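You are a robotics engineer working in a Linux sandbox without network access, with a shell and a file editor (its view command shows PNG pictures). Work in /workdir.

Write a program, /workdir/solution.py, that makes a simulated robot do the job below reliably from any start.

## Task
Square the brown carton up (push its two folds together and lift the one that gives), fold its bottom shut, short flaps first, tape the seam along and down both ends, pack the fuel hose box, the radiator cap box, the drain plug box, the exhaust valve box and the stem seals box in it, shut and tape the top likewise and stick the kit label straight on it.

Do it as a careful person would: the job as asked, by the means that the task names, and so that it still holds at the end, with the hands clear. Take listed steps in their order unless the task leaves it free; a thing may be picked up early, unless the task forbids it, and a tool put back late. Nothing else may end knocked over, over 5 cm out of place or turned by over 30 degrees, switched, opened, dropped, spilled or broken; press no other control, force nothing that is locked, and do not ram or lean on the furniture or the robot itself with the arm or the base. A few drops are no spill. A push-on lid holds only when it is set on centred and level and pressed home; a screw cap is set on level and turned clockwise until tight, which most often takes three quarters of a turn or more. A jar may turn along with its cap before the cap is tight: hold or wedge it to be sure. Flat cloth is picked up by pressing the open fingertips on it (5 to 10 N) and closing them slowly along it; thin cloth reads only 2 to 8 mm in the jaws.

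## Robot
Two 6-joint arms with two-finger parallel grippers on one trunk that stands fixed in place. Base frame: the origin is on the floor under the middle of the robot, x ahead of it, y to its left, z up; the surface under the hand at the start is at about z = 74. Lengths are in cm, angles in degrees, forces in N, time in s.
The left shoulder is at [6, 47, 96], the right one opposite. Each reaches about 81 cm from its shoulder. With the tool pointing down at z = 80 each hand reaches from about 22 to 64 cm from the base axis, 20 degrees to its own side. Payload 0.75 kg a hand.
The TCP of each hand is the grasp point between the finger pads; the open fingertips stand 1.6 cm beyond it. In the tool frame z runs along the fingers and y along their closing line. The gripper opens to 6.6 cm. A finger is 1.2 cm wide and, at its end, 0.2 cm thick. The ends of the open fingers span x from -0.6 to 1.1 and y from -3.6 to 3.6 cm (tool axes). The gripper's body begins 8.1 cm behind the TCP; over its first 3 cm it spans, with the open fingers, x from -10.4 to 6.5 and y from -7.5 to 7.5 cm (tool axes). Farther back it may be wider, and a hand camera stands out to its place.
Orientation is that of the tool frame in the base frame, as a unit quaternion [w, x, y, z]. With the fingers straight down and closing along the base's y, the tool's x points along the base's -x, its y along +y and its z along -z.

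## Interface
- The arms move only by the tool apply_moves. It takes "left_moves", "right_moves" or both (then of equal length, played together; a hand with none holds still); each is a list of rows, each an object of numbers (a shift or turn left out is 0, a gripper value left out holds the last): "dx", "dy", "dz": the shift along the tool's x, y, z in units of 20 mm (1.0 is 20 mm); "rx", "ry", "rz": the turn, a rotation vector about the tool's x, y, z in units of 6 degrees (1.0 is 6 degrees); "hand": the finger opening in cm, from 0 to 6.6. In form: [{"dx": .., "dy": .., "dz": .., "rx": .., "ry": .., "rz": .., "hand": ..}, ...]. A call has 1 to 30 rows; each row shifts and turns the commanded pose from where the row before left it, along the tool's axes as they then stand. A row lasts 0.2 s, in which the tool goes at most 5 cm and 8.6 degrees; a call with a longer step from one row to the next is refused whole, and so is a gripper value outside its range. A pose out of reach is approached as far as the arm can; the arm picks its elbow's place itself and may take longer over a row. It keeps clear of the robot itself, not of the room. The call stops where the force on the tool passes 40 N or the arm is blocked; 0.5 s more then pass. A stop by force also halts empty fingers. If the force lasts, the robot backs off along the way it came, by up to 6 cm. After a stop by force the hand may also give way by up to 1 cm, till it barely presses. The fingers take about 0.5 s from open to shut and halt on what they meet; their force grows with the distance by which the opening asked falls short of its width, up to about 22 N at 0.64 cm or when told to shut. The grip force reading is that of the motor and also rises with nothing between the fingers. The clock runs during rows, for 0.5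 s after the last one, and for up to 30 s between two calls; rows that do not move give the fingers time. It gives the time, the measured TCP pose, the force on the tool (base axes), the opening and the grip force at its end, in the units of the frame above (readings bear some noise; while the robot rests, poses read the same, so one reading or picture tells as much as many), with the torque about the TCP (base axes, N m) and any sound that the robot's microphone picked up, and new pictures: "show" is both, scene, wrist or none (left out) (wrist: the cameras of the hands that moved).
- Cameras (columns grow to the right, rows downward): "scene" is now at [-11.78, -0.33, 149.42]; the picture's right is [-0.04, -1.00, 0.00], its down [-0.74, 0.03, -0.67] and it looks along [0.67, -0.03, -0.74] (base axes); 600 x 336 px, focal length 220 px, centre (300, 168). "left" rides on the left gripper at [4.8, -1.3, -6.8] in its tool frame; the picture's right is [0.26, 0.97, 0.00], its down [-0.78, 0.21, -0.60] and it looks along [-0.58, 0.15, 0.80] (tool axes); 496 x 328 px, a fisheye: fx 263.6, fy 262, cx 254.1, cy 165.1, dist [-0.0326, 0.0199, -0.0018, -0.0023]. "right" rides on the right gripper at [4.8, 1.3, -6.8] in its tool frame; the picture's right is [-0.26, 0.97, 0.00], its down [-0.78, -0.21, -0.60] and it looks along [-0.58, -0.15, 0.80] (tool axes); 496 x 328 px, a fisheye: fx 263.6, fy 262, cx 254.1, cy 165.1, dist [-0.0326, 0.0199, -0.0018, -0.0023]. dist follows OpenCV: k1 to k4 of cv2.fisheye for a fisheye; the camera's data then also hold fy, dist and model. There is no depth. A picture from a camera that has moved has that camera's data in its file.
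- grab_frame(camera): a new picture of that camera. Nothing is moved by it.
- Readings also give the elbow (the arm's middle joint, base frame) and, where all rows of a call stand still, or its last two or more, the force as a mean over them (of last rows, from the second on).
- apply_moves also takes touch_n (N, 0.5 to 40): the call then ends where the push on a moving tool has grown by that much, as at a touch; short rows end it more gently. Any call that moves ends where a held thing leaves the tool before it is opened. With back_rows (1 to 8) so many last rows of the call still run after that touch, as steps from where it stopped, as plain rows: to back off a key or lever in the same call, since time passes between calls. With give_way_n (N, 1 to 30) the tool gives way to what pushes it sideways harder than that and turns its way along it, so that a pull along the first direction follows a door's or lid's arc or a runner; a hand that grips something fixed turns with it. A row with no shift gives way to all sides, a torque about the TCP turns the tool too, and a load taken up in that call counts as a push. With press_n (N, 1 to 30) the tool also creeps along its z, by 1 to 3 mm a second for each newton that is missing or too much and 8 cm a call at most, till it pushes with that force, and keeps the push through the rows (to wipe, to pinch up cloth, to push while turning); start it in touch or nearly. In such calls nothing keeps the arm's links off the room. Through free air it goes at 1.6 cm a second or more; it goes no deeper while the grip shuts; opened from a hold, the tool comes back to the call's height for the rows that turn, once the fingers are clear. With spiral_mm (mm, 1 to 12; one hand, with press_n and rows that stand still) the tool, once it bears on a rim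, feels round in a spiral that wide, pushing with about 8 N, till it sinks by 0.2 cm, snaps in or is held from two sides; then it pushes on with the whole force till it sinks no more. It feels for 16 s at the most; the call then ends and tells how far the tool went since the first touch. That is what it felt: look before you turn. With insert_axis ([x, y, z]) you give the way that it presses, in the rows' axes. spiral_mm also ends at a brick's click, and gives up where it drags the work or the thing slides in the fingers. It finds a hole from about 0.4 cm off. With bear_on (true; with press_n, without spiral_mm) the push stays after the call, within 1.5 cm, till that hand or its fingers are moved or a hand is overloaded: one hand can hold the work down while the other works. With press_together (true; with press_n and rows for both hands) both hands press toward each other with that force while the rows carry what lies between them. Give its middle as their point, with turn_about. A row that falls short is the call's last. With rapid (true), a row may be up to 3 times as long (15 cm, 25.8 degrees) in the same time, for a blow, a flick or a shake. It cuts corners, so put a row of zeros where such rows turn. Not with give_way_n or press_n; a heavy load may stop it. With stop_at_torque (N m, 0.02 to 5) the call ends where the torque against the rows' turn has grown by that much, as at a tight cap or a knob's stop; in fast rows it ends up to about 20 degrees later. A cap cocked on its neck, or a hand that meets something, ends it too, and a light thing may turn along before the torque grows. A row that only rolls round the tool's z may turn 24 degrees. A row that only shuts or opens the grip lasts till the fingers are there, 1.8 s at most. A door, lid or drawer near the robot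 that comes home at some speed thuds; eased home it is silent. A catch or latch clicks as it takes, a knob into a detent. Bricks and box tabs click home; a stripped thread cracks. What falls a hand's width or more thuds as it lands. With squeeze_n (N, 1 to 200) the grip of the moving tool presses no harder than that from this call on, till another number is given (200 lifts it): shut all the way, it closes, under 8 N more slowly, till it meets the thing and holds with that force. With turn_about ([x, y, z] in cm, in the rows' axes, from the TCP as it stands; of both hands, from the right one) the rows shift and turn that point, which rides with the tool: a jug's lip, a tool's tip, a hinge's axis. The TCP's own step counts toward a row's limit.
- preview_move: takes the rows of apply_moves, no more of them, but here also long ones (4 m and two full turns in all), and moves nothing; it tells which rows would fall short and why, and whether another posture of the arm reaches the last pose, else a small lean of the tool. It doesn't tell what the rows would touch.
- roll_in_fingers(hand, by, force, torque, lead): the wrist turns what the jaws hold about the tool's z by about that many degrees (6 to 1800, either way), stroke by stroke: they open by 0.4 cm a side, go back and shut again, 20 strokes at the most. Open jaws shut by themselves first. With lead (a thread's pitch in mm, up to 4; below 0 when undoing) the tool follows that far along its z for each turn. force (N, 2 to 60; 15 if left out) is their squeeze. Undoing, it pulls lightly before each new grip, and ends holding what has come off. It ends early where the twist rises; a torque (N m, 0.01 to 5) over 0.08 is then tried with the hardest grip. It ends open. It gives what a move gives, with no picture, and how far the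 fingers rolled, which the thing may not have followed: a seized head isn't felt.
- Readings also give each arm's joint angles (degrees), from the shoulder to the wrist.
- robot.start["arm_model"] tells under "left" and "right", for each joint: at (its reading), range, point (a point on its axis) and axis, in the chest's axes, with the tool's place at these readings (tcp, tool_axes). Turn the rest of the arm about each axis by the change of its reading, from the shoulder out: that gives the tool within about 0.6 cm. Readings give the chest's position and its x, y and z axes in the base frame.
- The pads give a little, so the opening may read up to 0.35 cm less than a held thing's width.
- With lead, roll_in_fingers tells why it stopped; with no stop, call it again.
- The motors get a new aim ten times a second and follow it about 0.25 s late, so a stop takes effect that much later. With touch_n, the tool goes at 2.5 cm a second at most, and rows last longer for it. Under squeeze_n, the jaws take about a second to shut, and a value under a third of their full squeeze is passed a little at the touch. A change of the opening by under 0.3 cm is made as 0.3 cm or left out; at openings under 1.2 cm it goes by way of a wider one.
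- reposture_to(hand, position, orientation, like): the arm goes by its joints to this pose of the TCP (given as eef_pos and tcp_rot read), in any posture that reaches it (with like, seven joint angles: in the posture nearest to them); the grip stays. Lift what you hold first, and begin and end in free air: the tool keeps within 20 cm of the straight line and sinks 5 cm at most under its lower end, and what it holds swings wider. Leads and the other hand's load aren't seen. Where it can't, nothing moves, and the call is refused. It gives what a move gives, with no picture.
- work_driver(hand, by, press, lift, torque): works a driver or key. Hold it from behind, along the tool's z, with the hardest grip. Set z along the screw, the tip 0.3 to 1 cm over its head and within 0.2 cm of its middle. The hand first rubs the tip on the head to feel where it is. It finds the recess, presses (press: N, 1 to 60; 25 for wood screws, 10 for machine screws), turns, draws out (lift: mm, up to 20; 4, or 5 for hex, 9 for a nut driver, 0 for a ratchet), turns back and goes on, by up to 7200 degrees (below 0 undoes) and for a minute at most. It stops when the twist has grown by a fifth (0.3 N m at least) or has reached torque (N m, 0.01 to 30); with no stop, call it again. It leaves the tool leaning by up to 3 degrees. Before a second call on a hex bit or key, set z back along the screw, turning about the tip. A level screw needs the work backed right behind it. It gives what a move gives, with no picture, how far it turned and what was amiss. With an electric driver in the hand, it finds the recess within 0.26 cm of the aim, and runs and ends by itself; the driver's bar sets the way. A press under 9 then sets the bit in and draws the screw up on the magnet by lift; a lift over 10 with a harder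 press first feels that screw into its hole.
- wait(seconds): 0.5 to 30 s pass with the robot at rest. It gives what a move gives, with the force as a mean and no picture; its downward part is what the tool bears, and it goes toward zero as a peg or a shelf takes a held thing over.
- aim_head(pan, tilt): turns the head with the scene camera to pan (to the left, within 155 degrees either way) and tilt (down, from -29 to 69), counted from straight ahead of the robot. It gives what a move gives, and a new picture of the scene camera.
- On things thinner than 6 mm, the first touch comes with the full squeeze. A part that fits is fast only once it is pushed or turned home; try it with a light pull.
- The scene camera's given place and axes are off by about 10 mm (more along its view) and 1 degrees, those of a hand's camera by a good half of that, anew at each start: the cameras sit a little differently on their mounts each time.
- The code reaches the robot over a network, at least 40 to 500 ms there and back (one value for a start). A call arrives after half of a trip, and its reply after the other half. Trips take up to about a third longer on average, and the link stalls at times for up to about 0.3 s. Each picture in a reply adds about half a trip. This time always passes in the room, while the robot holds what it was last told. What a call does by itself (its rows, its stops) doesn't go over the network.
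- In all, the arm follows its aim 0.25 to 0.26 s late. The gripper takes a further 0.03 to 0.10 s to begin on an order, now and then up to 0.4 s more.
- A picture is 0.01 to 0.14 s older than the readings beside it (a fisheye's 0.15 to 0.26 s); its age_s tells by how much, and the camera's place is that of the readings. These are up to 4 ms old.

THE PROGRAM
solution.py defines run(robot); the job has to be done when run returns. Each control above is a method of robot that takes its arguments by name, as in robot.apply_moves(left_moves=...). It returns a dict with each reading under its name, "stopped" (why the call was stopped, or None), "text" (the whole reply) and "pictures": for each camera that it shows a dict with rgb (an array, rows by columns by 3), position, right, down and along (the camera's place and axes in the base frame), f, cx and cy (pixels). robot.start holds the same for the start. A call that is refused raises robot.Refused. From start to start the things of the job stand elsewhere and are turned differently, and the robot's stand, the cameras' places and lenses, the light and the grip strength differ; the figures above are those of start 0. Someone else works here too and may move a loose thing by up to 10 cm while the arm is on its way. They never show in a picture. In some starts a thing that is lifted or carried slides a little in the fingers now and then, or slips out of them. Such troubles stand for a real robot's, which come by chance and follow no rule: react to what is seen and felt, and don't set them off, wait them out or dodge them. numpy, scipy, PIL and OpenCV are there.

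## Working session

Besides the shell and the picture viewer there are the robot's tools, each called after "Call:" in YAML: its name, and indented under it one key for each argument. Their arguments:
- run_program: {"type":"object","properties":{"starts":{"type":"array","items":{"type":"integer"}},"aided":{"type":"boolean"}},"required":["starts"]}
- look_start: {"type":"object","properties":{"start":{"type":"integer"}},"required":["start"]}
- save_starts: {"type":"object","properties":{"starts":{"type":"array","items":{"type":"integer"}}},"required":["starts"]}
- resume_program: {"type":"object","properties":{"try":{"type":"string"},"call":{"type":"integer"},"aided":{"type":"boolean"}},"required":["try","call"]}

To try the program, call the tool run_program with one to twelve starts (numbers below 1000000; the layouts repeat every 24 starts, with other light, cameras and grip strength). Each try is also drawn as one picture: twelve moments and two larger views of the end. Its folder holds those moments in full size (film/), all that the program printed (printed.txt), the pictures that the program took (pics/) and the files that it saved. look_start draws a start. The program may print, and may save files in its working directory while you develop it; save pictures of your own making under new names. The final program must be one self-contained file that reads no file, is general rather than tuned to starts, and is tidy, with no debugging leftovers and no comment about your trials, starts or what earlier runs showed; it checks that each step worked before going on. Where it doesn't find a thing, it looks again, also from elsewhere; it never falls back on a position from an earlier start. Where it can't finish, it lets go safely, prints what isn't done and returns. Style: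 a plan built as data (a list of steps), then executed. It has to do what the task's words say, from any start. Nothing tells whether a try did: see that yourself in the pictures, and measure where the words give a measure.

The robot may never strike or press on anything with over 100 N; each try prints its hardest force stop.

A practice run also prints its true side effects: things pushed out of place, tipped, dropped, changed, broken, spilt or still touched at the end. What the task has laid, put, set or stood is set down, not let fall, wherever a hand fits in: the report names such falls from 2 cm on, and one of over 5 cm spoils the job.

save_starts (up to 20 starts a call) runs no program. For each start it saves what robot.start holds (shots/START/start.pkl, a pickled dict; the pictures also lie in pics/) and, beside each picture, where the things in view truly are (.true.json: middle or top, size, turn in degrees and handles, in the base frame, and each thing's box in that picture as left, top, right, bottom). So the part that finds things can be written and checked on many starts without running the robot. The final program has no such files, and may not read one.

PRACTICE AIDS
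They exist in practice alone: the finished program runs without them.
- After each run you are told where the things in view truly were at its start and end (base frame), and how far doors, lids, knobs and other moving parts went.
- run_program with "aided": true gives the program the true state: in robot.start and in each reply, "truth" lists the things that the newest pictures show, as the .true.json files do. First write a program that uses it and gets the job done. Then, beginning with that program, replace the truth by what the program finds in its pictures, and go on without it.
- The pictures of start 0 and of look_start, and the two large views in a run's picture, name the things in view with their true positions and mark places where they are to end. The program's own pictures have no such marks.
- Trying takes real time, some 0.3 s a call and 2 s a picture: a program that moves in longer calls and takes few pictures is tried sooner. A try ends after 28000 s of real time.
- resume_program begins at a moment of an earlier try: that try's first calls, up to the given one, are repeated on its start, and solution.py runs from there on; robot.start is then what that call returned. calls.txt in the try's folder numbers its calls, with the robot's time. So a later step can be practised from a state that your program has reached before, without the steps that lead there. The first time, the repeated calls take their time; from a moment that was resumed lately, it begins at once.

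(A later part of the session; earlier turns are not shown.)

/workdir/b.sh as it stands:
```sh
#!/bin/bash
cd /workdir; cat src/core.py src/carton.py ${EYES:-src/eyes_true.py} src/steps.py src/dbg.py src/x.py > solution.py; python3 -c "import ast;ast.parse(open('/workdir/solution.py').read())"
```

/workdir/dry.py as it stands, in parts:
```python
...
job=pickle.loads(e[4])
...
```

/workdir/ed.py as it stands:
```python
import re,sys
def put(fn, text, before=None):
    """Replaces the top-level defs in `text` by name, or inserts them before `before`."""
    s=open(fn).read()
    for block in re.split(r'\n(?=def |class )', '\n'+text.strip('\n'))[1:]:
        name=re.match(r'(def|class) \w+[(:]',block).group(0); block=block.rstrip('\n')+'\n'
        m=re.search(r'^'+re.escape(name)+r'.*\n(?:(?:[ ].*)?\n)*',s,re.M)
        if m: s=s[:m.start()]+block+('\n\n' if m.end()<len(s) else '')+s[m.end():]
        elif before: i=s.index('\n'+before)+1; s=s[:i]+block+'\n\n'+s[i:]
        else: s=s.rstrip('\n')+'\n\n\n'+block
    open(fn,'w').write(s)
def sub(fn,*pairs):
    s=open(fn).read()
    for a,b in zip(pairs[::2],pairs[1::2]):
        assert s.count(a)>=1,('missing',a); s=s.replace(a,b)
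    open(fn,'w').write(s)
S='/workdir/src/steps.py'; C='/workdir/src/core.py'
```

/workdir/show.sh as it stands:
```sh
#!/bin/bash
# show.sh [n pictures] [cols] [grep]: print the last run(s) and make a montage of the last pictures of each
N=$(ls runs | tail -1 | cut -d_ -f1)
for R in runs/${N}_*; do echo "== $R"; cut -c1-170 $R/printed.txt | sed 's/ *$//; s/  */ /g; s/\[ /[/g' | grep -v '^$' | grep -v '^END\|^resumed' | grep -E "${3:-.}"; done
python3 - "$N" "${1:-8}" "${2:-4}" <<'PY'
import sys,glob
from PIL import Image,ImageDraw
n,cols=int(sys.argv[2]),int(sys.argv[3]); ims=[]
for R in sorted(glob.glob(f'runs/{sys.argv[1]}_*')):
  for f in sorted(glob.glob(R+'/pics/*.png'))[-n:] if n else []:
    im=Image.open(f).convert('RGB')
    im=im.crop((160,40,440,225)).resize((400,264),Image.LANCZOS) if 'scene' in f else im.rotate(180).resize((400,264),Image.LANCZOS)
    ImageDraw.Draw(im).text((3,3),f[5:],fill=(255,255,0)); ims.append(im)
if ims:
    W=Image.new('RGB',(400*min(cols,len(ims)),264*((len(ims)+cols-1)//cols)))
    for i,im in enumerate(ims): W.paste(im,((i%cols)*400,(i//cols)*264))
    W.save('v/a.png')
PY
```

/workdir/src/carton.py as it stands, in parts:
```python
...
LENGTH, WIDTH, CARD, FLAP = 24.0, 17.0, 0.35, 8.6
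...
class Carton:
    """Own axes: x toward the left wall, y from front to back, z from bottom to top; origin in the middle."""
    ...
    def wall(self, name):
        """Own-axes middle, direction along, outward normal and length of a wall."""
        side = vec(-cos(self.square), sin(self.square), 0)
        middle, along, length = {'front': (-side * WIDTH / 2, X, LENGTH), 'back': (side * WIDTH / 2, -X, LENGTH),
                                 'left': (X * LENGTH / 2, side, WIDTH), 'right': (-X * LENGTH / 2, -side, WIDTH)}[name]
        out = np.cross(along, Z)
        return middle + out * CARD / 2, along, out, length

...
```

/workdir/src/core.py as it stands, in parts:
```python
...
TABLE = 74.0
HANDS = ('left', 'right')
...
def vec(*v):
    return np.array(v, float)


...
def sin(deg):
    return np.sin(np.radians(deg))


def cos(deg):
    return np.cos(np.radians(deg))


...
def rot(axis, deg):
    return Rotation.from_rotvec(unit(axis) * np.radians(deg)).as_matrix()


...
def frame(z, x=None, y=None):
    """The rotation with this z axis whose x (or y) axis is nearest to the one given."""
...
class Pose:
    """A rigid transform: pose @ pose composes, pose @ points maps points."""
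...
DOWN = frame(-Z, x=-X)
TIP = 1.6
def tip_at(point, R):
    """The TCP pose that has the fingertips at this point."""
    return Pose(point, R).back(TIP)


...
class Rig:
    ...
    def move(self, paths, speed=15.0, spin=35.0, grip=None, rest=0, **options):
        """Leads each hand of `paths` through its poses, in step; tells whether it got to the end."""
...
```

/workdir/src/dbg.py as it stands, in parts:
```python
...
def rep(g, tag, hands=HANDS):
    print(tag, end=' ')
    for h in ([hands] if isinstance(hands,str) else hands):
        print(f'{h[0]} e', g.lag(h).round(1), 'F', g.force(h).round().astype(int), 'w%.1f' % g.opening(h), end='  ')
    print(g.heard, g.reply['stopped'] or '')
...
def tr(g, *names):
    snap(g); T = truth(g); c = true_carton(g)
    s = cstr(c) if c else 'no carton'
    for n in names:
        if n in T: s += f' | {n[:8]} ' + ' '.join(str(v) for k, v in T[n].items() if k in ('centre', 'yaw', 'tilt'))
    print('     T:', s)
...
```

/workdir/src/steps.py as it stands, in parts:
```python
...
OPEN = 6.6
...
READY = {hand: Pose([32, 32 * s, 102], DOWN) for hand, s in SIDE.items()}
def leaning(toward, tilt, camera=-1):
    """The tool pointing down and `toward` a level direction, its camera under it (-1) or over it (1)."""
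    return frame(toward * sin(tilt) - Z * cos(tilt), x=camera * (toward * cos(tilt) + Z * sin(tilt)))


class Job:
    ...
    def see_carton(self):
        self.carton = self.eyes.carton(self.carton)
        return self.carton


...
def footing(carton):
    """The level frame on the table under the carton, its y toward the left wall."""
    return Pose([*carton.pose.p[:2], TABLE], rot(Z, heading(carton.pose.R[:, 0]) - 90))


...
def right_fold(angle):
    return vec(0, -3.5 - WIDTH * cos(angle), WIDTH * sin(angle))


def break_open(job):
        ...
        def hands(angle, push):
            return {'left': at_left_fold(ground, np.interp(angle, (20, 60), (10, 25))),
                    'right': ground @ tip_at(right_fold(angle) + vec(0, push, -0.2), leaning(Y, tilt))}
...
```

Call:
resume_program:
  try: "050_start6"
  call: 43
  aided: true

```text
start 6: the program ran to its end; ended at 150 s after 41 calls; force stops 1, the hardest at 40 N; side effects: none; picture: runs/057_start6/film.png
truly, at the start (base frame, cm): brown carton middle [43.5, -1.5, 74.2], turned -90.0 degrees; fuel hose box middle [44.0, 20.5, 76.0], turned -93.0 degrees; brown carton inside top [39.0, -1.5, 82.8], turned -90.0 degrees; radiator cap box middle [34.8, 38.8, 76.0], turned -96.0 degrees; drain plug box middle [62.0, 18.9, 75.3], turned -63.0 degrees; exhaust valve box middle [52.5, 25.9, 75.4], turned 75.0 degrees; stem seals box middle [42.1, 39.4, 75.1], turned 74.0 degrees; kit label middle [58.5, -50.5, 81.5], turned -90.0 degrees; brown carton back bottom flap middle [34.1, -18.5, 75.2], turned to 0.0 degrees (shut 90.0, open 0.0); brown carton front bottom flap middle [34.1, -1.5, 74.2], turned to 0.0 degrees (shut 90.0, open 0.0); brown carton back wall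 middle [43.5, -18.5, 75.2], turned to 178.0 degrees (shut 90.0, open 0.0); brown carton left bottom flap middle [34.5, 2.0, 74.9], turned to 0.0 degrees (shut 90.0, open 0.0); brown carton left wall middle [43.5, 2.0, 74.9], turned to 2.0 degrees (shut 90.0, open 0.0); brown carton back top flap middle [52.9, -18.5, 75.2], turned to 0.0 degrees (shut 90.0, open 0.0); brown carton front top flap middle [52.9, -1.5, 74.2], turned to 0.0 degrees (shut 90.0, open 0.0); brown carton left top flap middle [52.5, 2.0, 74.9], turned to 0.0 degrees (shut 90.0, open 0.0)
truly, at the end (base frame, cm): brown carton middle [45.0, 18.1, 74.2], turned -90.0 degrees; fuel hose box middle [33.9, 52.2, 76.0], turned -90.0 degrees; brown carton inside top [40.5, 18.1, 82.8], turned -90.0 degrees; radiator cap box middle [34.8, 38.8, 76.0], turned -96.0 degrees; drain plug box middle [60.0, 48.6, 75.3], turned -89.0 degrees; exhaust valve box middle [47.8, 56.1, 75.4], turned -178.0 degrees; stem seals box middle [42.1, 39.4, 75.1], turned 74.0 degrees; kit label middle [58.5, -50.5, 81.5], turned -90.0 degrees; red tape gun middle [35.0, -49.7, 76.9], turned 90.0 degrees; brown carton left bottom flap middle [36.0, 21.7, 75.7], turned to -0.0 degrees (shut 90.0, open 0.0); brown carton left wall middle [45.0, 21.7, 75.7], turned to 8.0 degrees (shut 90.0, open 0.0); brown carton front bottom flap middle [35.6, 18.1, 74.2], turned to 0.1 degrees (shut 90.0, open 0.0); brown carton left top flap middle [54.0, 21.7, 75.7], turned to 0.0 degrees (shut 90.0, open 0.0); brown carton right bottom flap middle [36.0, -2.4, 75.3], turned to -0.2 degrees (shut 90.0, open 0.0); brown carton back bottom flap middle [35.6, 1.3, 76.9], turned to 0.0 degrees (shut 90.0, open 0.0); brown carton right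 wall middle [45.0, -2.4, 75.4], turned to 8.0 degrees (shut 90.0, open 0.0)
truly, parts that move: brown carton back bottom flap turns from 90 (shut) to 0 (open) degrees: 0 at the start, 0 to 0 on the way, 0 at the end; brown carton front bottom flap turns from 90 (shut) to 0 (open) degrees: 0 at the start, 0 to 0.2 on the way, 0.1 at the end; brown carton back wall turns from 90 (shut) to 0 (open) degrees: 178 at the start, 122.7 to 178 on the way, 172 at the end; brown carton left bottom flap turns from 90 (shut) to 0 (open) degrees: 0 at the start, 0 to 0 on the way, -0 at the end; brown carton left wall turns from 90 (shut) to 0 (open) degrees: 2 at the start, 2 to 57.3 on the way, 8 at the end; brown carton back top flap turns from 90 (shut) to 0 (open) degrees: 0 at the start, 0 to 0 on the way, 0 at the end; brown carton front top flap turns from 90 (shut) to 0 (open) degrees: 0 at the start, 0 to 0.3 on the way, 0.2 at the end; brown carton left top flap turns from 90 (shut) to 0 (open) degrees: 0 at the start, 0 to 0 on the way, 0 at the end
```

```bash
cd /workdir && ./show.sh 8 4
```

```text
== runs/057_start6
 T: p [44.4 -2.2 74.7] yaw 88 tilt 90 sq 2 B[] T[]
0.5025440196365523 l e [0.1 0. 0.4] F [-3 3 11] w6.6 r e [0.3 -0.4 0.1] F [-3 -7 6] w3.5
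2.637774800805395 l e [0.4 0.5 0.4] F [-2 8 15] w6.6 r e [1. -1.7 0.1] F [-5 -18 9] w3.5
60 l e [0.4 0.2 0.7] F [3 1 -1] w6.6 r e [0.2 -0.3 -0.2] F [0 -3 -2] w3.5
 T: p [43.9 2.9 82. ] yaw 91 tilt 92 sq 57 B[] T[]
@52 t101 push its folds together
 T: p [43.7 -1.4 75.7] yaw 91 tilt 90 sq 9 B[] T[]
down l e [0.1 0.1 0.7] F [-11 9 16] w6.5 r e [0. 0. 0.2] F [0 0 2] w6.6
(8.8, 2.2, 2.2) l e [0.2 0.1 0.6] F [-6 5 12] w6.5 r e [0.2 -0.5 -0. ] F [-3 -6 2] w6.6
 T: p [43.7 -0.2 76.7] yaw 92 tilt 90 sq 16 B[] T[]
(20, 2.7, 2) l e [0.2 0.1 0.6] F [-7 5 13] w6.5 r e [0.1 -0.2 -0.4] F [1 -1 -4] w6.6
 T: p [43.7 0.3 78.1] yaw 92 tilt 91 sq 25 B[] T[]
(35, 3, 1.5) l e [0.2 0.1 0.6] F [-6 5 12] w6.5 r e [0.1 -0.3 -0.3] F [0 -2 -4] w6.6
 T: p [43.6 1.1 79.8] yaw 92 tilt 91 sq 34 B[] T[]
(55, 3, 1) l e [0.2 0.1 0.6] F [-6 6 13] w6.5 r e [0.2 -0.2 -0.2] F [1 -2 -3] w6.6
 T: p [43.8 2.3 82.6] yaw 92 tilt 91 sq 39 B[] T[]
 !! stop at call 64 stopped in row 3 (left hand): the force on the tool passed its limit at 40 N (the readings
(55, 3, 1) l e [0. 0. 0.] F [1 -2 1] w6.6 r e [0. 0. 0.] F [-4 -4 0] w6.6 stopped in row 3 (left hand): the force on the tool passed its limit at 40 N (the readings
 T: p [43.8 1. 82.7] yaw 92 tilt 90 sq 32 B[] T[]
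(70, 3.3, 0) l e [0.7 0.3 1.4] F [-4 6 7] w6.6 r e [0.5 0.3 0.4] F [6 1 -1] w6.6
 T: p [44.6 -3.2 84.5] yaw 93 tilt 90 sq 32 B[] T[]
(85, 4.3, -1.8) l e [1.1 0.7 1.4] F [-1 9 9] w6.6 r e [1.4 -1.1 1.2] F [-4 -19 8] w6.6
 T: p [45.2 -2.2 85. ] yaw 94 tilt 90 sq 33 B[] T[]
 T: p [44.4 -0.3 84.4] yaw 93 tilt 90 sq 28 B[] T[]
125 r e [0.3 0.6 0.9] F [-6 -6 -1] w6.6
 T: p [45.1 11.4 83. ] yaw 90 tilt 90 sq 28 B[] T[]
 T: p [45. 9.7 75.5] yaw 90 tilt 90 sq 8 B[] T[]
140 r e [0.3 0.6 1.2] F [-6 -5 1] w6.6
 T: p [45. 9.7 75.5] yaw 90 tilt 90 sq 8 B[] T[]
 T: p [45. 9.7 75.5] yaw 90 tilt 90 sq 8 B[] T[]
155 r e [0.5 0.7 1.1] F [-6 -6 1] w6.6
 T: p [45. 9.7 75.5] yaw 90 tilt 90 sq 8 B[] T[]
 T: p [45. 9.7 75.5] yaw 90 tilt 90 sq 8 B[] T[]
@84 t150 square the carton up
```

```bash
cd /workdir && python3 - <<'E'
from ed import *
put(S,'''
def at_left_fold(ground, angle):
    tilt, height = (np.interp(angle, (20, 55, 88), stages) for stages in ((10, 25, 49), (-0.1, 1.2, 2.5)))
    return ground @ tip_at([0, 21.6, height], leaning(-Y, tilt))

def square_up(job):
    rig = job.rig
    carton = job.see_carton()
    here = Pose([*(carton.pose @ carton.wall('front')[0])[:2], TABLE], footing(carton).R) @ Pose(-WIDTH / 2 * Y)
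    there = Pose([44, -8.5, TABLE])

    def astride(ground, angle, push, press):
        """The open right jaws over the fold: one fingertip on the upper wall, the other behind the fold."""
        tilt = np.interp(angle, (20, 90), (18, 32))
        ahead = OPEN * (cos(tilt) + sin(tilt) * np.tan(np.radians(np.clip(90 - angle, 0, tilt))))
        return ground @ Pose(right_fold(angle) + vec(0, ahead + push, 2 * CARD - press), rot(X, tilt) @ DOWN) @ Pose([0, -OPEN / 2, -TIP])

    def hands(ground, angle, push, press):
        return {'left': at_left_fold(ground, angle), 'right': astride(ground, angle, push, press)}
    start = hands(here, carton.square, -2, -0.3)
    rig.move({hand: start[hand] + 8 * Z for hand in HANDS}, grip=dict.fromkeys(HANDS, OPEN), squeeze_n=200)
    rig.move(start, speed=8); rep(rig, 'down')
    for stage in [(carton.square, 1, -0.5), (20, 1, -0.7), (35, 1, -0.7), (55, 1, -0.5)]:
        rig.move(hands(here, *stage), speed=5); rep(rig, stage); tr(rig)
    for stage in [(60, 1, -0.5), (72, 0.7, 0), (85, 0.5, 1.4)]:
        rig.move(hands(there, *stage), speed=8); rep(rig, stage); tr(rig)
    rig.move({'left': [rig.aim['left'] + vec(0, 4, 5), READY['left'] + 8 * Y]}); tr(rig)
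    for over in (125, 140, 155):
        rig.move({'right': [astride(there, angle, 0.5, np.interp(angle, (90, 130), (1.4, 0.6))) for angle in np.linspace(90, over, 5)]}, speed=6); rep(rig, over, 'right'); tr(rig)
        rig.move({'right': [astride(there, angle, 0, 0.3) for angle in np.linspace(over, 80, 5)] + [astride(there, 55, -1, -2)]}, speed=8); tr(rig)
    rig.move({'right': [rig.aim['right'] + 6 * Z, READY['right']]})
    job.carton = Carton(Pose([44, 0, 82.8], frame(X, x=Y)), 85)
''')
sub(S,"at_left_fold(ground, np.interp(angle, (20, 60), (10, 25)))","at_left_fold(ground, angle)")
E
./b.sh; ./dry.py 057 52
```

```text
dry ok
```

Call:
resume_program:
  try: "057_start6"
  call: 52
  aided: true

```text
start 6: the program ran to its end; ended at 153 s after 32 calls; force stops 0; side effects: none; picture: runs/058_start6/film.png
truly, at the start (base frame, cm): brown carton middle [43.5, -1.5, 74.2], turned -90.0 degrees; fuel hose box middle [44.0, 20.5, 76.0], turned -93.0 degrees; brown carton inside top [39.0, -1.5, 82.8], turned -90.0 degrees; radiator cap box middle [34.8, 38.8, 76.0], turned -96.0 degrees; drain plug box middle [62.0, 18.9, 75.3], turned -63.0 degrees; exhaust valve box middle [52.5, 25.9, 75.4], turned 75.0 degrees; stem seals box middle [42.1, 39.4, 75.1], turned 74.0 degrees; kit label middle [58.5, -50.5, 81.5], turned -90.0 degrees; brown carton back bottom flap middle [34.1, -18.5, 75.2], turned to 0.0 degrees (shut 90.0, open 0.0); brown carton front bottom flap middle [34.1, -1.5, 74.2], turned to 0.0 degrees (shut 90.0, open 0.0); brown carton back wall middle [43.5, -18.5, 75.2], turned to 178.0 degrees (shut 90.0, open 0.0); brown carton left bottom flap middle [34.5, 2.0, 74.9], turned to 0.0 degrees (shut 90.0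, open 0.0); brown carton left wall middle [43.5, 2.0, 74.9], turned to 2.0 degrees (shut 90.0, open 0.0); brown carton back top flap middle [52.9, -18.5, 75.2], turned to 0.0 degrees (shut 90.0, open 0.0); brown carton front top flap middle [52.9, -1.5, 74.2], turned to 0.0 degrees (shut 90.0, open 0.0); brown carton left top flap middle [52.5, 2.0, 74.9], turned to 0.0 degrees (shut 90.0, open 0.0)
truly, at the end (base frame, cm): brown carton middle [35.4, 12.4, 74.2], turned -79.0 degrees; fuel hose box middle [33.9, 52.2, 76.0], turned -90.0 degrees; brown carton inside top [31.1, 11.6, 82.8], turned -79.0 degrees; radiator cap box middle [34.8, 38.8, 76.0], turned -96.0 degrees; drain plug box middle [60.0, 48.6, 75.3], turned -89.0 degrees; exhaust valve box middle [47.8, 56.1, 75.4], turned -178.0 degrees; stem seals box middle [42.1, 39.4, 75.1], turned 74.0 degrees; kit label middle [58.5, -50.5, 81.5], turned -90.0 degrees; red tape gun middle [35.0, -49.7, 76.9], turned 90.0 degrees; brown carton right bottom flap middle [30.6, -9.3, 75.7], turned to 0.4 degrees (shut 90.0, open 0.0); brown carton left wall middle [34.7, 16.0, 76.1], turned to 10.1 degrees (shut 90.0, open 0.0); brown carton left top flap middle [43.5, 17.8, 76.1], turned to -0.4 degrees (shut 90.0, open 0.0); brown carton back bottom flap middle [29.5, -5.8, 77.5], turned to 0.2 degrees (shut 90.0, open 0.0); brown carton right wall middle [39.5, -7.6, 75.7], turned to 10.1 degrees (shut 90.0, open 0.0); brown carton left bottom flap middle [25.9, 14.3, 76.1], turned to -0.8 degrees (shut 90.0, open 0.0); brown carton back wall middle [38.7, -4.0, 77.6], turned to 169.9 degrees (shut 90.0, open 0.0)
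truly, parts that move: brown carton back bottom flap turns from 90 (shut) to 0 (open) degrees: 0 at the start, 0 to 0.2 on the way, 0.2 at the end; brown carton front bottom flap turns from 90 (shut) to 0 (open) degrees: 0 at the start, 0 to 0 on the way, 0 at the end; brown carton back wall turns from 90 (shut) to 0 (open) degrees: 178 at the start, 106.3 to 178 on the way, 169.9 at the end; brown carton left bottom flap turns from 90 (shut) to 0 (open) degrees: 0 at the start, -0.8 to 0 on the way, -0.8 at the end; brown carton left wall turns from 90 (shut) to 0 (open) degrees: 2 at the start, 2 to 73.7 on the way, 10.1 at the end; brown carton back top flap turns from 90 (shut) to 0 (open) degrees: 0 at the start, 0 to 0 on the way, 0 at the end; brown carton front top flap turns from 90 (shut) to 0 (open) degrees: 0 at the start, 0 to 0.6 on the way, 0.6 at the end; brown carton left top flap turns from 90 (shut) to 0 (open) degrees: 0 at the start, -0.4 to 0 on the way, -0.4 at the end
```

```bash
cd /workdir && ./show.sh 8 4
```

```text
== runs/058_start6
 T: p [43.7 -1.4 75.7] yaw 91 tilt 90 sq 9 B[] T[]
down l e [0. -0.1 0.3] F [0 2 8] w6.6 r e [-0. 0. 0.2] F [1 0 1] w6.6
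(8.8, 1, -0.5) l e [0. -0. 0.3] F [-1 4 10] w6.6 r e [0.5 -0.8 -0. ] F [-5 -8 3] w6.6
 T: p [43.8 -0.8 75.7] yaw 92 tilt 90 sq 9 B[] T[]
(20, 1, -0.7) l e [0.1 0.1 0.3] F [-1 4 8] w6.6 r e [0.5 -0.8 -0.2] F [0 -7 -1] w6.6
 T: p [43.8 -0.4 77.3] yaw 92 tilt 90 sq 20 B[] T[]
(35, 1, -0.7) l e [0.1 0.2 -0.2] F [4 0 -4] w6.6 r e [0.2 -0.3 -0.3] F [0 -3 -3] w6.6
 T: p [43.7 1. 79.5] yaw 92 tilt 90 sq 37 B[] T[]
(55, 1, -0.5) l e [0.1 0.3 -0.2] F [4 0 -4] w6.6 r e [0.3 -0.3 0. ] F [-2 -4 -1] w6.6
 T: p [43.9 2.9 82.2] yaw 91 tilt 93 sq 52 B[] T[]
(60, 1, -0.5) l e [0. 0.5 -0.2] F [-5 7 0] w6.6 r e [0.3 -0.3 -0. ] F [6 -2 0] w6.6
 T: p [44.4 -3.4 82.8] yaw 90 tilt 94 sq 55 B[] T[]
(72, 0.7, 0) l e [0.1 0.6 -0.4] F [-1 4 -2] w6.6 r e [0.6 -0.7 0.3] F [-3 -8 3] w6.6
 T: p [44.7 -1.9 83.5] yaw 90 tilt 94 sq 64 B[] T[]
(85, 0.5, 1.4) l e [0.1 1.2 -1. ] F [-1 9 -5] w6.6 r e [1.2 -1.1 0.8] F [-3 -12 7] w6.6
 T: p [45. -0.1 83.3] yaw 91 tilt 95 sq 74 B[] T[]
 T: p [37.1 4.3 76.5] yaw 101 tilt 90 sq 14 B[] T[]
125 r e [0.1 0.1 0.2] F [-4 -6 0] w6.6
 T: p [37.1 4.3 76.5] yaw 101 tilt 90 sq 14 B[] T[]
 T: p [37.1 4.3 76.5] yaw 101 tilt 90 sq 14 B[] T[]
140 r e [-0. -0. 0.2] F [-6 -6 0] w6.6
 T: p [37.1 4.3 76.5] yaw 101 tilt 90 sq 14 B[] T[]
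 T: p [37.1 4.3 76.5] yaw 101 tilt 90 sq 14 B[] T[]
155 r e [0.1 -0. 0.3] F [-5 -6 2] w6.6
 T: p [37.1 4.3 76.2] yaw 101 tilt 90 sq 13 B[] T[]
 T: p [37.1 4.2 75.9] yaw 101 tilt 90 sq 10 B[] T[]
@84 t153 square the carton up
```

```bash
cd /workdir && ls && wc -l src/*.py && cat src/core.py
```

```text
b.sh
dry.py
ed.py
ik1.py
lay.py
mont.py
old
pics
runs
shots
show.sh
solution.py
src
start0
tools.py
v
   30 src/carton.py
  262 src/core.py
  105 src/dbg.py
    8 src/e1.py
   28 src/e2.py
   81 src/explore_base.py
   22 src/eyes_true.py
   55 src/gun.py
  270 src/steps.py
    1 src/x.py
  862 total
from itertools import product

import numpy as np
import cv2
from scipy.optimize import least_squares
from scipy.spatial.transform import Rotation

X, Y, Z = np.eye(3)
TABLE = 74.0
HANDS = ('left', 'right')


# ---------------------------------------------------------------- geometry

def vec(*v):
    return np.array(v, float)


def unit(v):
    v = np.asarray(v, float)
    return v / np.linalg.norm(v)


def sin(deg):
    return np.sin(np.radians(deg))


def cos(deg):
    return np.cos(np.radians(deg))


def heading(v):
    return np.degrees(np.arctan2(v[1], v[0]))


def wrap(deg, period=360):
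    return (deg + period / 2) % period - period / 2


def rot(axis, deg):
    return Rotation.from_rotvec(unit(axis) * np.radians(deg)).as_matrix()


def turn_vector(R):
    return np.degrees(Rotation.from_matrix(R).as_rotvec())


def turn_matrix(v):
    return Rotation.from_rotvec(np.radians(v)).as_matrix()


def frame(z, x=None, y=None):
    """The rotation with this z axis whose x (or y) axis is nearest to the one given."""
    z = unit(z)
    if x is None:
        x = np.cross(y, z)
    x = unit(np.asarray(x, float) - z * np.dot(x, z))
    return np.column_stack([x, np.cross(z, x), z])


class Pose:
    """A rigid transform: pose @ pose composes, pose @ points maps points."""

    def __init__(self, p=(0, 0, 0), R=np.eye(3)):
        self.p, self.R = np.array(p, float), np.array(R, float)

    def __matmul__(self, other):
        if isinstance(other, Pose):
            return Pose(self.p + self.R @ other.p, self.R @ other.R)
        return np.asarray(other, float) @ self.R.T + self.p

    def __add__(self, shift):
        return Pose(self.p + shift, self.R)

    def inv(self):
        return Pose(-self.R.T @ self.p, self.R.T)

    def back(self, distance):
        return self + -distance * self.R[:, 2]

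    def turned(self, axis, deg, about=None):
        about = self.p if about is None else np.asarray(about, float)
        R = rot(axis, deg)
        return Pose(about + R @ (self.p - about), R @ self.R)

    def toward(self, other, share):
        turn = turn_vector(self.R.T @ other.R)
        return Pose(self.p + share * (other.p - self.p), self.R @ turn_matrix(share * turn))

    def gap(self, other):
        return np.linalg.norm(self.p - other.p), np.linalg.norm(turn_vector(self.R.T @ other.R))


DOWN = frame(-Z, x=-X)
TIP = 1.6


def tip_at(point, R):
    """The TCP pose that has the fingertips at this point."""
    return Pose(point, R).back(TIP)


# ---------------------------------------------------------------- arms

SHOULDER = {'left': vec(6, 47, 96), 'right': vec(6, -47, 96)}
MIRROR = {'left': -1, 'right': 1}
UPPER_ARM, FOREARM, WRIST_TO_TCP, CRANK = 30.585, 30.0, 19.98, 11.227
JOINT_RANGE = np.array([[-175, 175], [-104, 70], [16, 178], [-175, 175], [-105, 126], [-175, 175]], float)


def joints_for(hand, pose, near=None):
    """The six joint angles for a TCP pose (wrist posture nearest to `near`), or None."""
    wrist = pose.back(WRIST_TO_TCP).p - SHOULDER[hand]
    d = np.linalg.norm(wrist)
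    if not 8 < d < UPPER_ARM + FOREARM:
        return None
    swing = heading(wrist)
    lean = heading((wrist[2], np.hypot(*wrist[:2])))
    upper = lean - CRANK - np.degrees(np.arccos((UPPER_ARM**2 + d * d - FOREARM**2) / (2 * UPPER_ARM * d)))
    fore = lean + np.degrees(np.arccos((FOREARM**2 + d * d - UPPER_ARM**2) / (2 * FOREARM * d)))
    M = (rot(Z, swing) @ rot(Y, fore)).T @ pose.R
    roll, bend, spin = heading(M[:, 2]), np.degrees(np.arccos(np.clip(M[2, 2], -1, 1))), heading((-M[2, 0], M[2, 1]))
    m = MIRROR[hand]
    q = vec(m * swing, upper, fore - upper, m * roll, bend, m * spin)
    if near is not None and abs(wrap(q[3] - near[3])) > 90:
        q[3:] = wrap(q[3] + 180), -bend, wrap(q[5] + 180)
    if near is not None:
        q[[3, 5]] = near[[3, 5]] + wrap(q[[3, 5]] - near[[3, 5]])
    return q


def pose_for(hand, q):
    """The TCP pose at these joint angles."""
    m = MIRROR[hand]
    swing = rot(Z, m * q[0])
    fore = swing @ rot(Y, q[1] + q[2])
    wrist = SHOULDER[hand] + UPPER_ARM * swing @ rot(Y, q[1] + CRANK) @ Z + FOREARM * fore @ Z
    return Pose(wrist, fore @ rot(Z, m * q[3]) @ rot(Y, q[4]) @ rot(Z, m * q[5])).back(-WRIST_TO_TCP)


def swing(hand, start, goal, steps=12):
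    """The poses on the way from start to goal when all joints turn evenly."""
    a, b = joints_for(hand, start), joints_for(hand, goal)
    return [pose_for(hand, a + (b - a) * (i + 1) / steps) for i in range(steps)]


def joint_room(q):
    """How many degrees the joints stay off their nearest limit."""
    return -99.0 if q is None else float(min((q - JOINT_RANGE[:, 0]).min(), (JOINT_RANGE[:, 1] - q).min()))


def in_step(paths, shift, turn):
    """Cuts the hands' paths into equally many steps of at most this shift and turn."""
    steps = {hand: [] for hand in paths}
    for leg in range(1, max(map(len, paths.values()))):
        ends = {hand: (path[min(leg, len(path)) - 1], path[min(leg, len(path) - 1)]) for hand, path in paths.items()}
        count = max(1, int(np.ceil((np.array([a.gap(b) for a, b in ends.values()]) / (shift, turn)).max() - 1e-6)))
        for hand, (a, b) in ends.items():
            steps[hand] += [a.toward(b, (i + 1) / count) for i in range(count)]
    return steps


class Trouble(Exception):
    """A step did not work."""


def require(fact, complaint):
    if not fact:
        raise Trouble(complaint)


def sag_and_friction(hand, q, load):
    """Per joint, in degrees: how far gravity bends it off its command, and how far friction holds it back."""
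    m = MIRROR[hand]
    fore = rot(Z, m * q[0]) @ rot(Y, q[1] + q[2])
    tool = pose_for(hand, q).R[:, 2]
    levers = vec(sin(q[1] + CRANK), sin(q[1] + q[2]), tool @ rot(Z, m * q[0]) @ X)
    shoulder = levers @ (vec(1.13, 0.68, 0.29) + load * vec(0.29, 0.29, 0.19))
    elbow = levers @ (vec(0, 0.44, 0) + load * vec(0, 0.29, 0.19))
    droop = np.cross(Z, tool)
    sag = vec(0, shoulder, elbow, 0.4 * m * droop @ fore[:, 2], 0.13 * droop @ fore @ rot(Z, m * q[3]) @ Y, 0)
    return sag, vec(0.15, 0.35 + 0.48 * abs(shoulder), 0.1 + 0.8 * abs(elbow), 0.15, 0.15, 0.15)


class Rig:
    """The robot, driven by absolute poses; the commands lead the soft joints by their sag and friction."""

    def __init__(self, robot):
        self.robot, self.reply = robot, robot.start
        self.load = dict.fromkeys(HANDS, 0.0)
        self.heard = ''
        self._rebase()

    def _rebase(self):
        self.aim = {hand: self.pose(hand) for hand in HANDS}
        self.sent = dict(self.aim)
        self.lead = {hand: np.zeros(6) for hand in HANDS}

    def pose(self, hand):
        w, x, y, z = self.reply[hand + '_tcp_rot']
        return Pose(self.reply[hand + '_eef_pos'], Rotation.from_quat([x, y, z, w]).as_matrix())

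    def joints(self, hand):
        return np.delete(self.reply[hand + '_joint angles'], 2)

    def force(self, hand):
        return np.array(self.reply[hand + '_force'])

    def opening(self, hand):
        return self.reply[hand + '_gripper_width']

    def lag(self, hand):
        """By how much something holds the hand back from its aim."""
        return self.pose(hand).p - self.aim[hand].p

    def anchor(self, hand, pose):
        """Goes to a pose in free air by an absolute command, from which later rows count."""
        q = joints_for(hand, pose)
        sent = pose_for(hand, q - sag_and_friction(hand, q, self.load[hand])[0])
        x, y, z, w = Rotation.from_matrix(sent.R).as_quat()
        self.reply = self.robot.reposture_to(hand=hand, position=sent.p.tolist(), orientation=[w, x, y, z],
                                             like=np.insert(q, 2, 0).tolist())
        self.aim[hand], self.sent[hand], self.lead[hand] = pose, sent, np.zeros(6)

    def _command(self, hand, track):
        """The commands that make the hand follow a track of poses."""
        q, commands = joints_for(hand, self.aim[hand], self.joints(hand)), []
        for pose in track:
            before, q = q, joints_for(hand, pose, q)
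            if joint_room(q) < 2:
                raise Trouble(f'the {hand} hand cannot reach {np.round(pose.p)} {q}')
            sag, friction = sag_and_friction(hand, q, self.load[hand])
            self.lead[hand] = np.clip(self.lead[hand] + (q - before) / 0.25, -1, 1)
            commands.append(pose_for(hand, q - sag + friction * self.lead[hand]))
        return commands

    def move(self, paths, speed=15.0, spin=35.0, grip=None, rest=0, **options):
        """Leads each hand of `paths` through its poses, in step; tells whether it got to the end."""
        paths = {hand: [self.aim[hand]] + (path if isinstance(path, list) else [path]) for hand, path in paths.items()}
        tracks = in_step(paths, 0.2 * speed, 0.2 * spin)
        commands = in_step({hand: [self.sent[hand]] + self._command(hand, tracks[hand]) for hand in paths}, 4.8, 8.3)
        rows = {}
        for hand, poses in commands.items():
            poses = [self.sent[hand]] + poses + poses[-1:] * rest
            rows[hand] = [self._row(a.inv() @ b, (grip or {}).get(hand)) for a, b in zip(poses, poses[1:])]
            self.aim[hand], self.sent[hand] = paths[hand][-1], poses[-1]
        self.heard = ''
        for first in range(0, len(poses) - 1, 30):
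            self.reply = self.robot.apply_moves(**{hand + '_moves': rows[hand][first:first + 30] for hand in rows}, **options)
            self.heard += ' '.join(line for line in self.reply['text'].splitlines() if line.startswith('heard'))
            if self.reply['stopped'] or 'out of reach' in self.reply['text']:
                self._rebase()
                return False
        return True

    @staticmethod
    def _row(step, opening):
        row = dict(zip(('dx', 'dy', 'dz', 'rx', 'ry', 'rz'), map(float, [*step.p / 2, *turn_vector(step.R) / 6])))
        return row if opening is None else {**row, 'hand': float(opening)}

    def grip(self, openings, **options):
        return self.move({hand: self.aim[hand] for hand in openings}, grip=openings, rest=1, **options)
```

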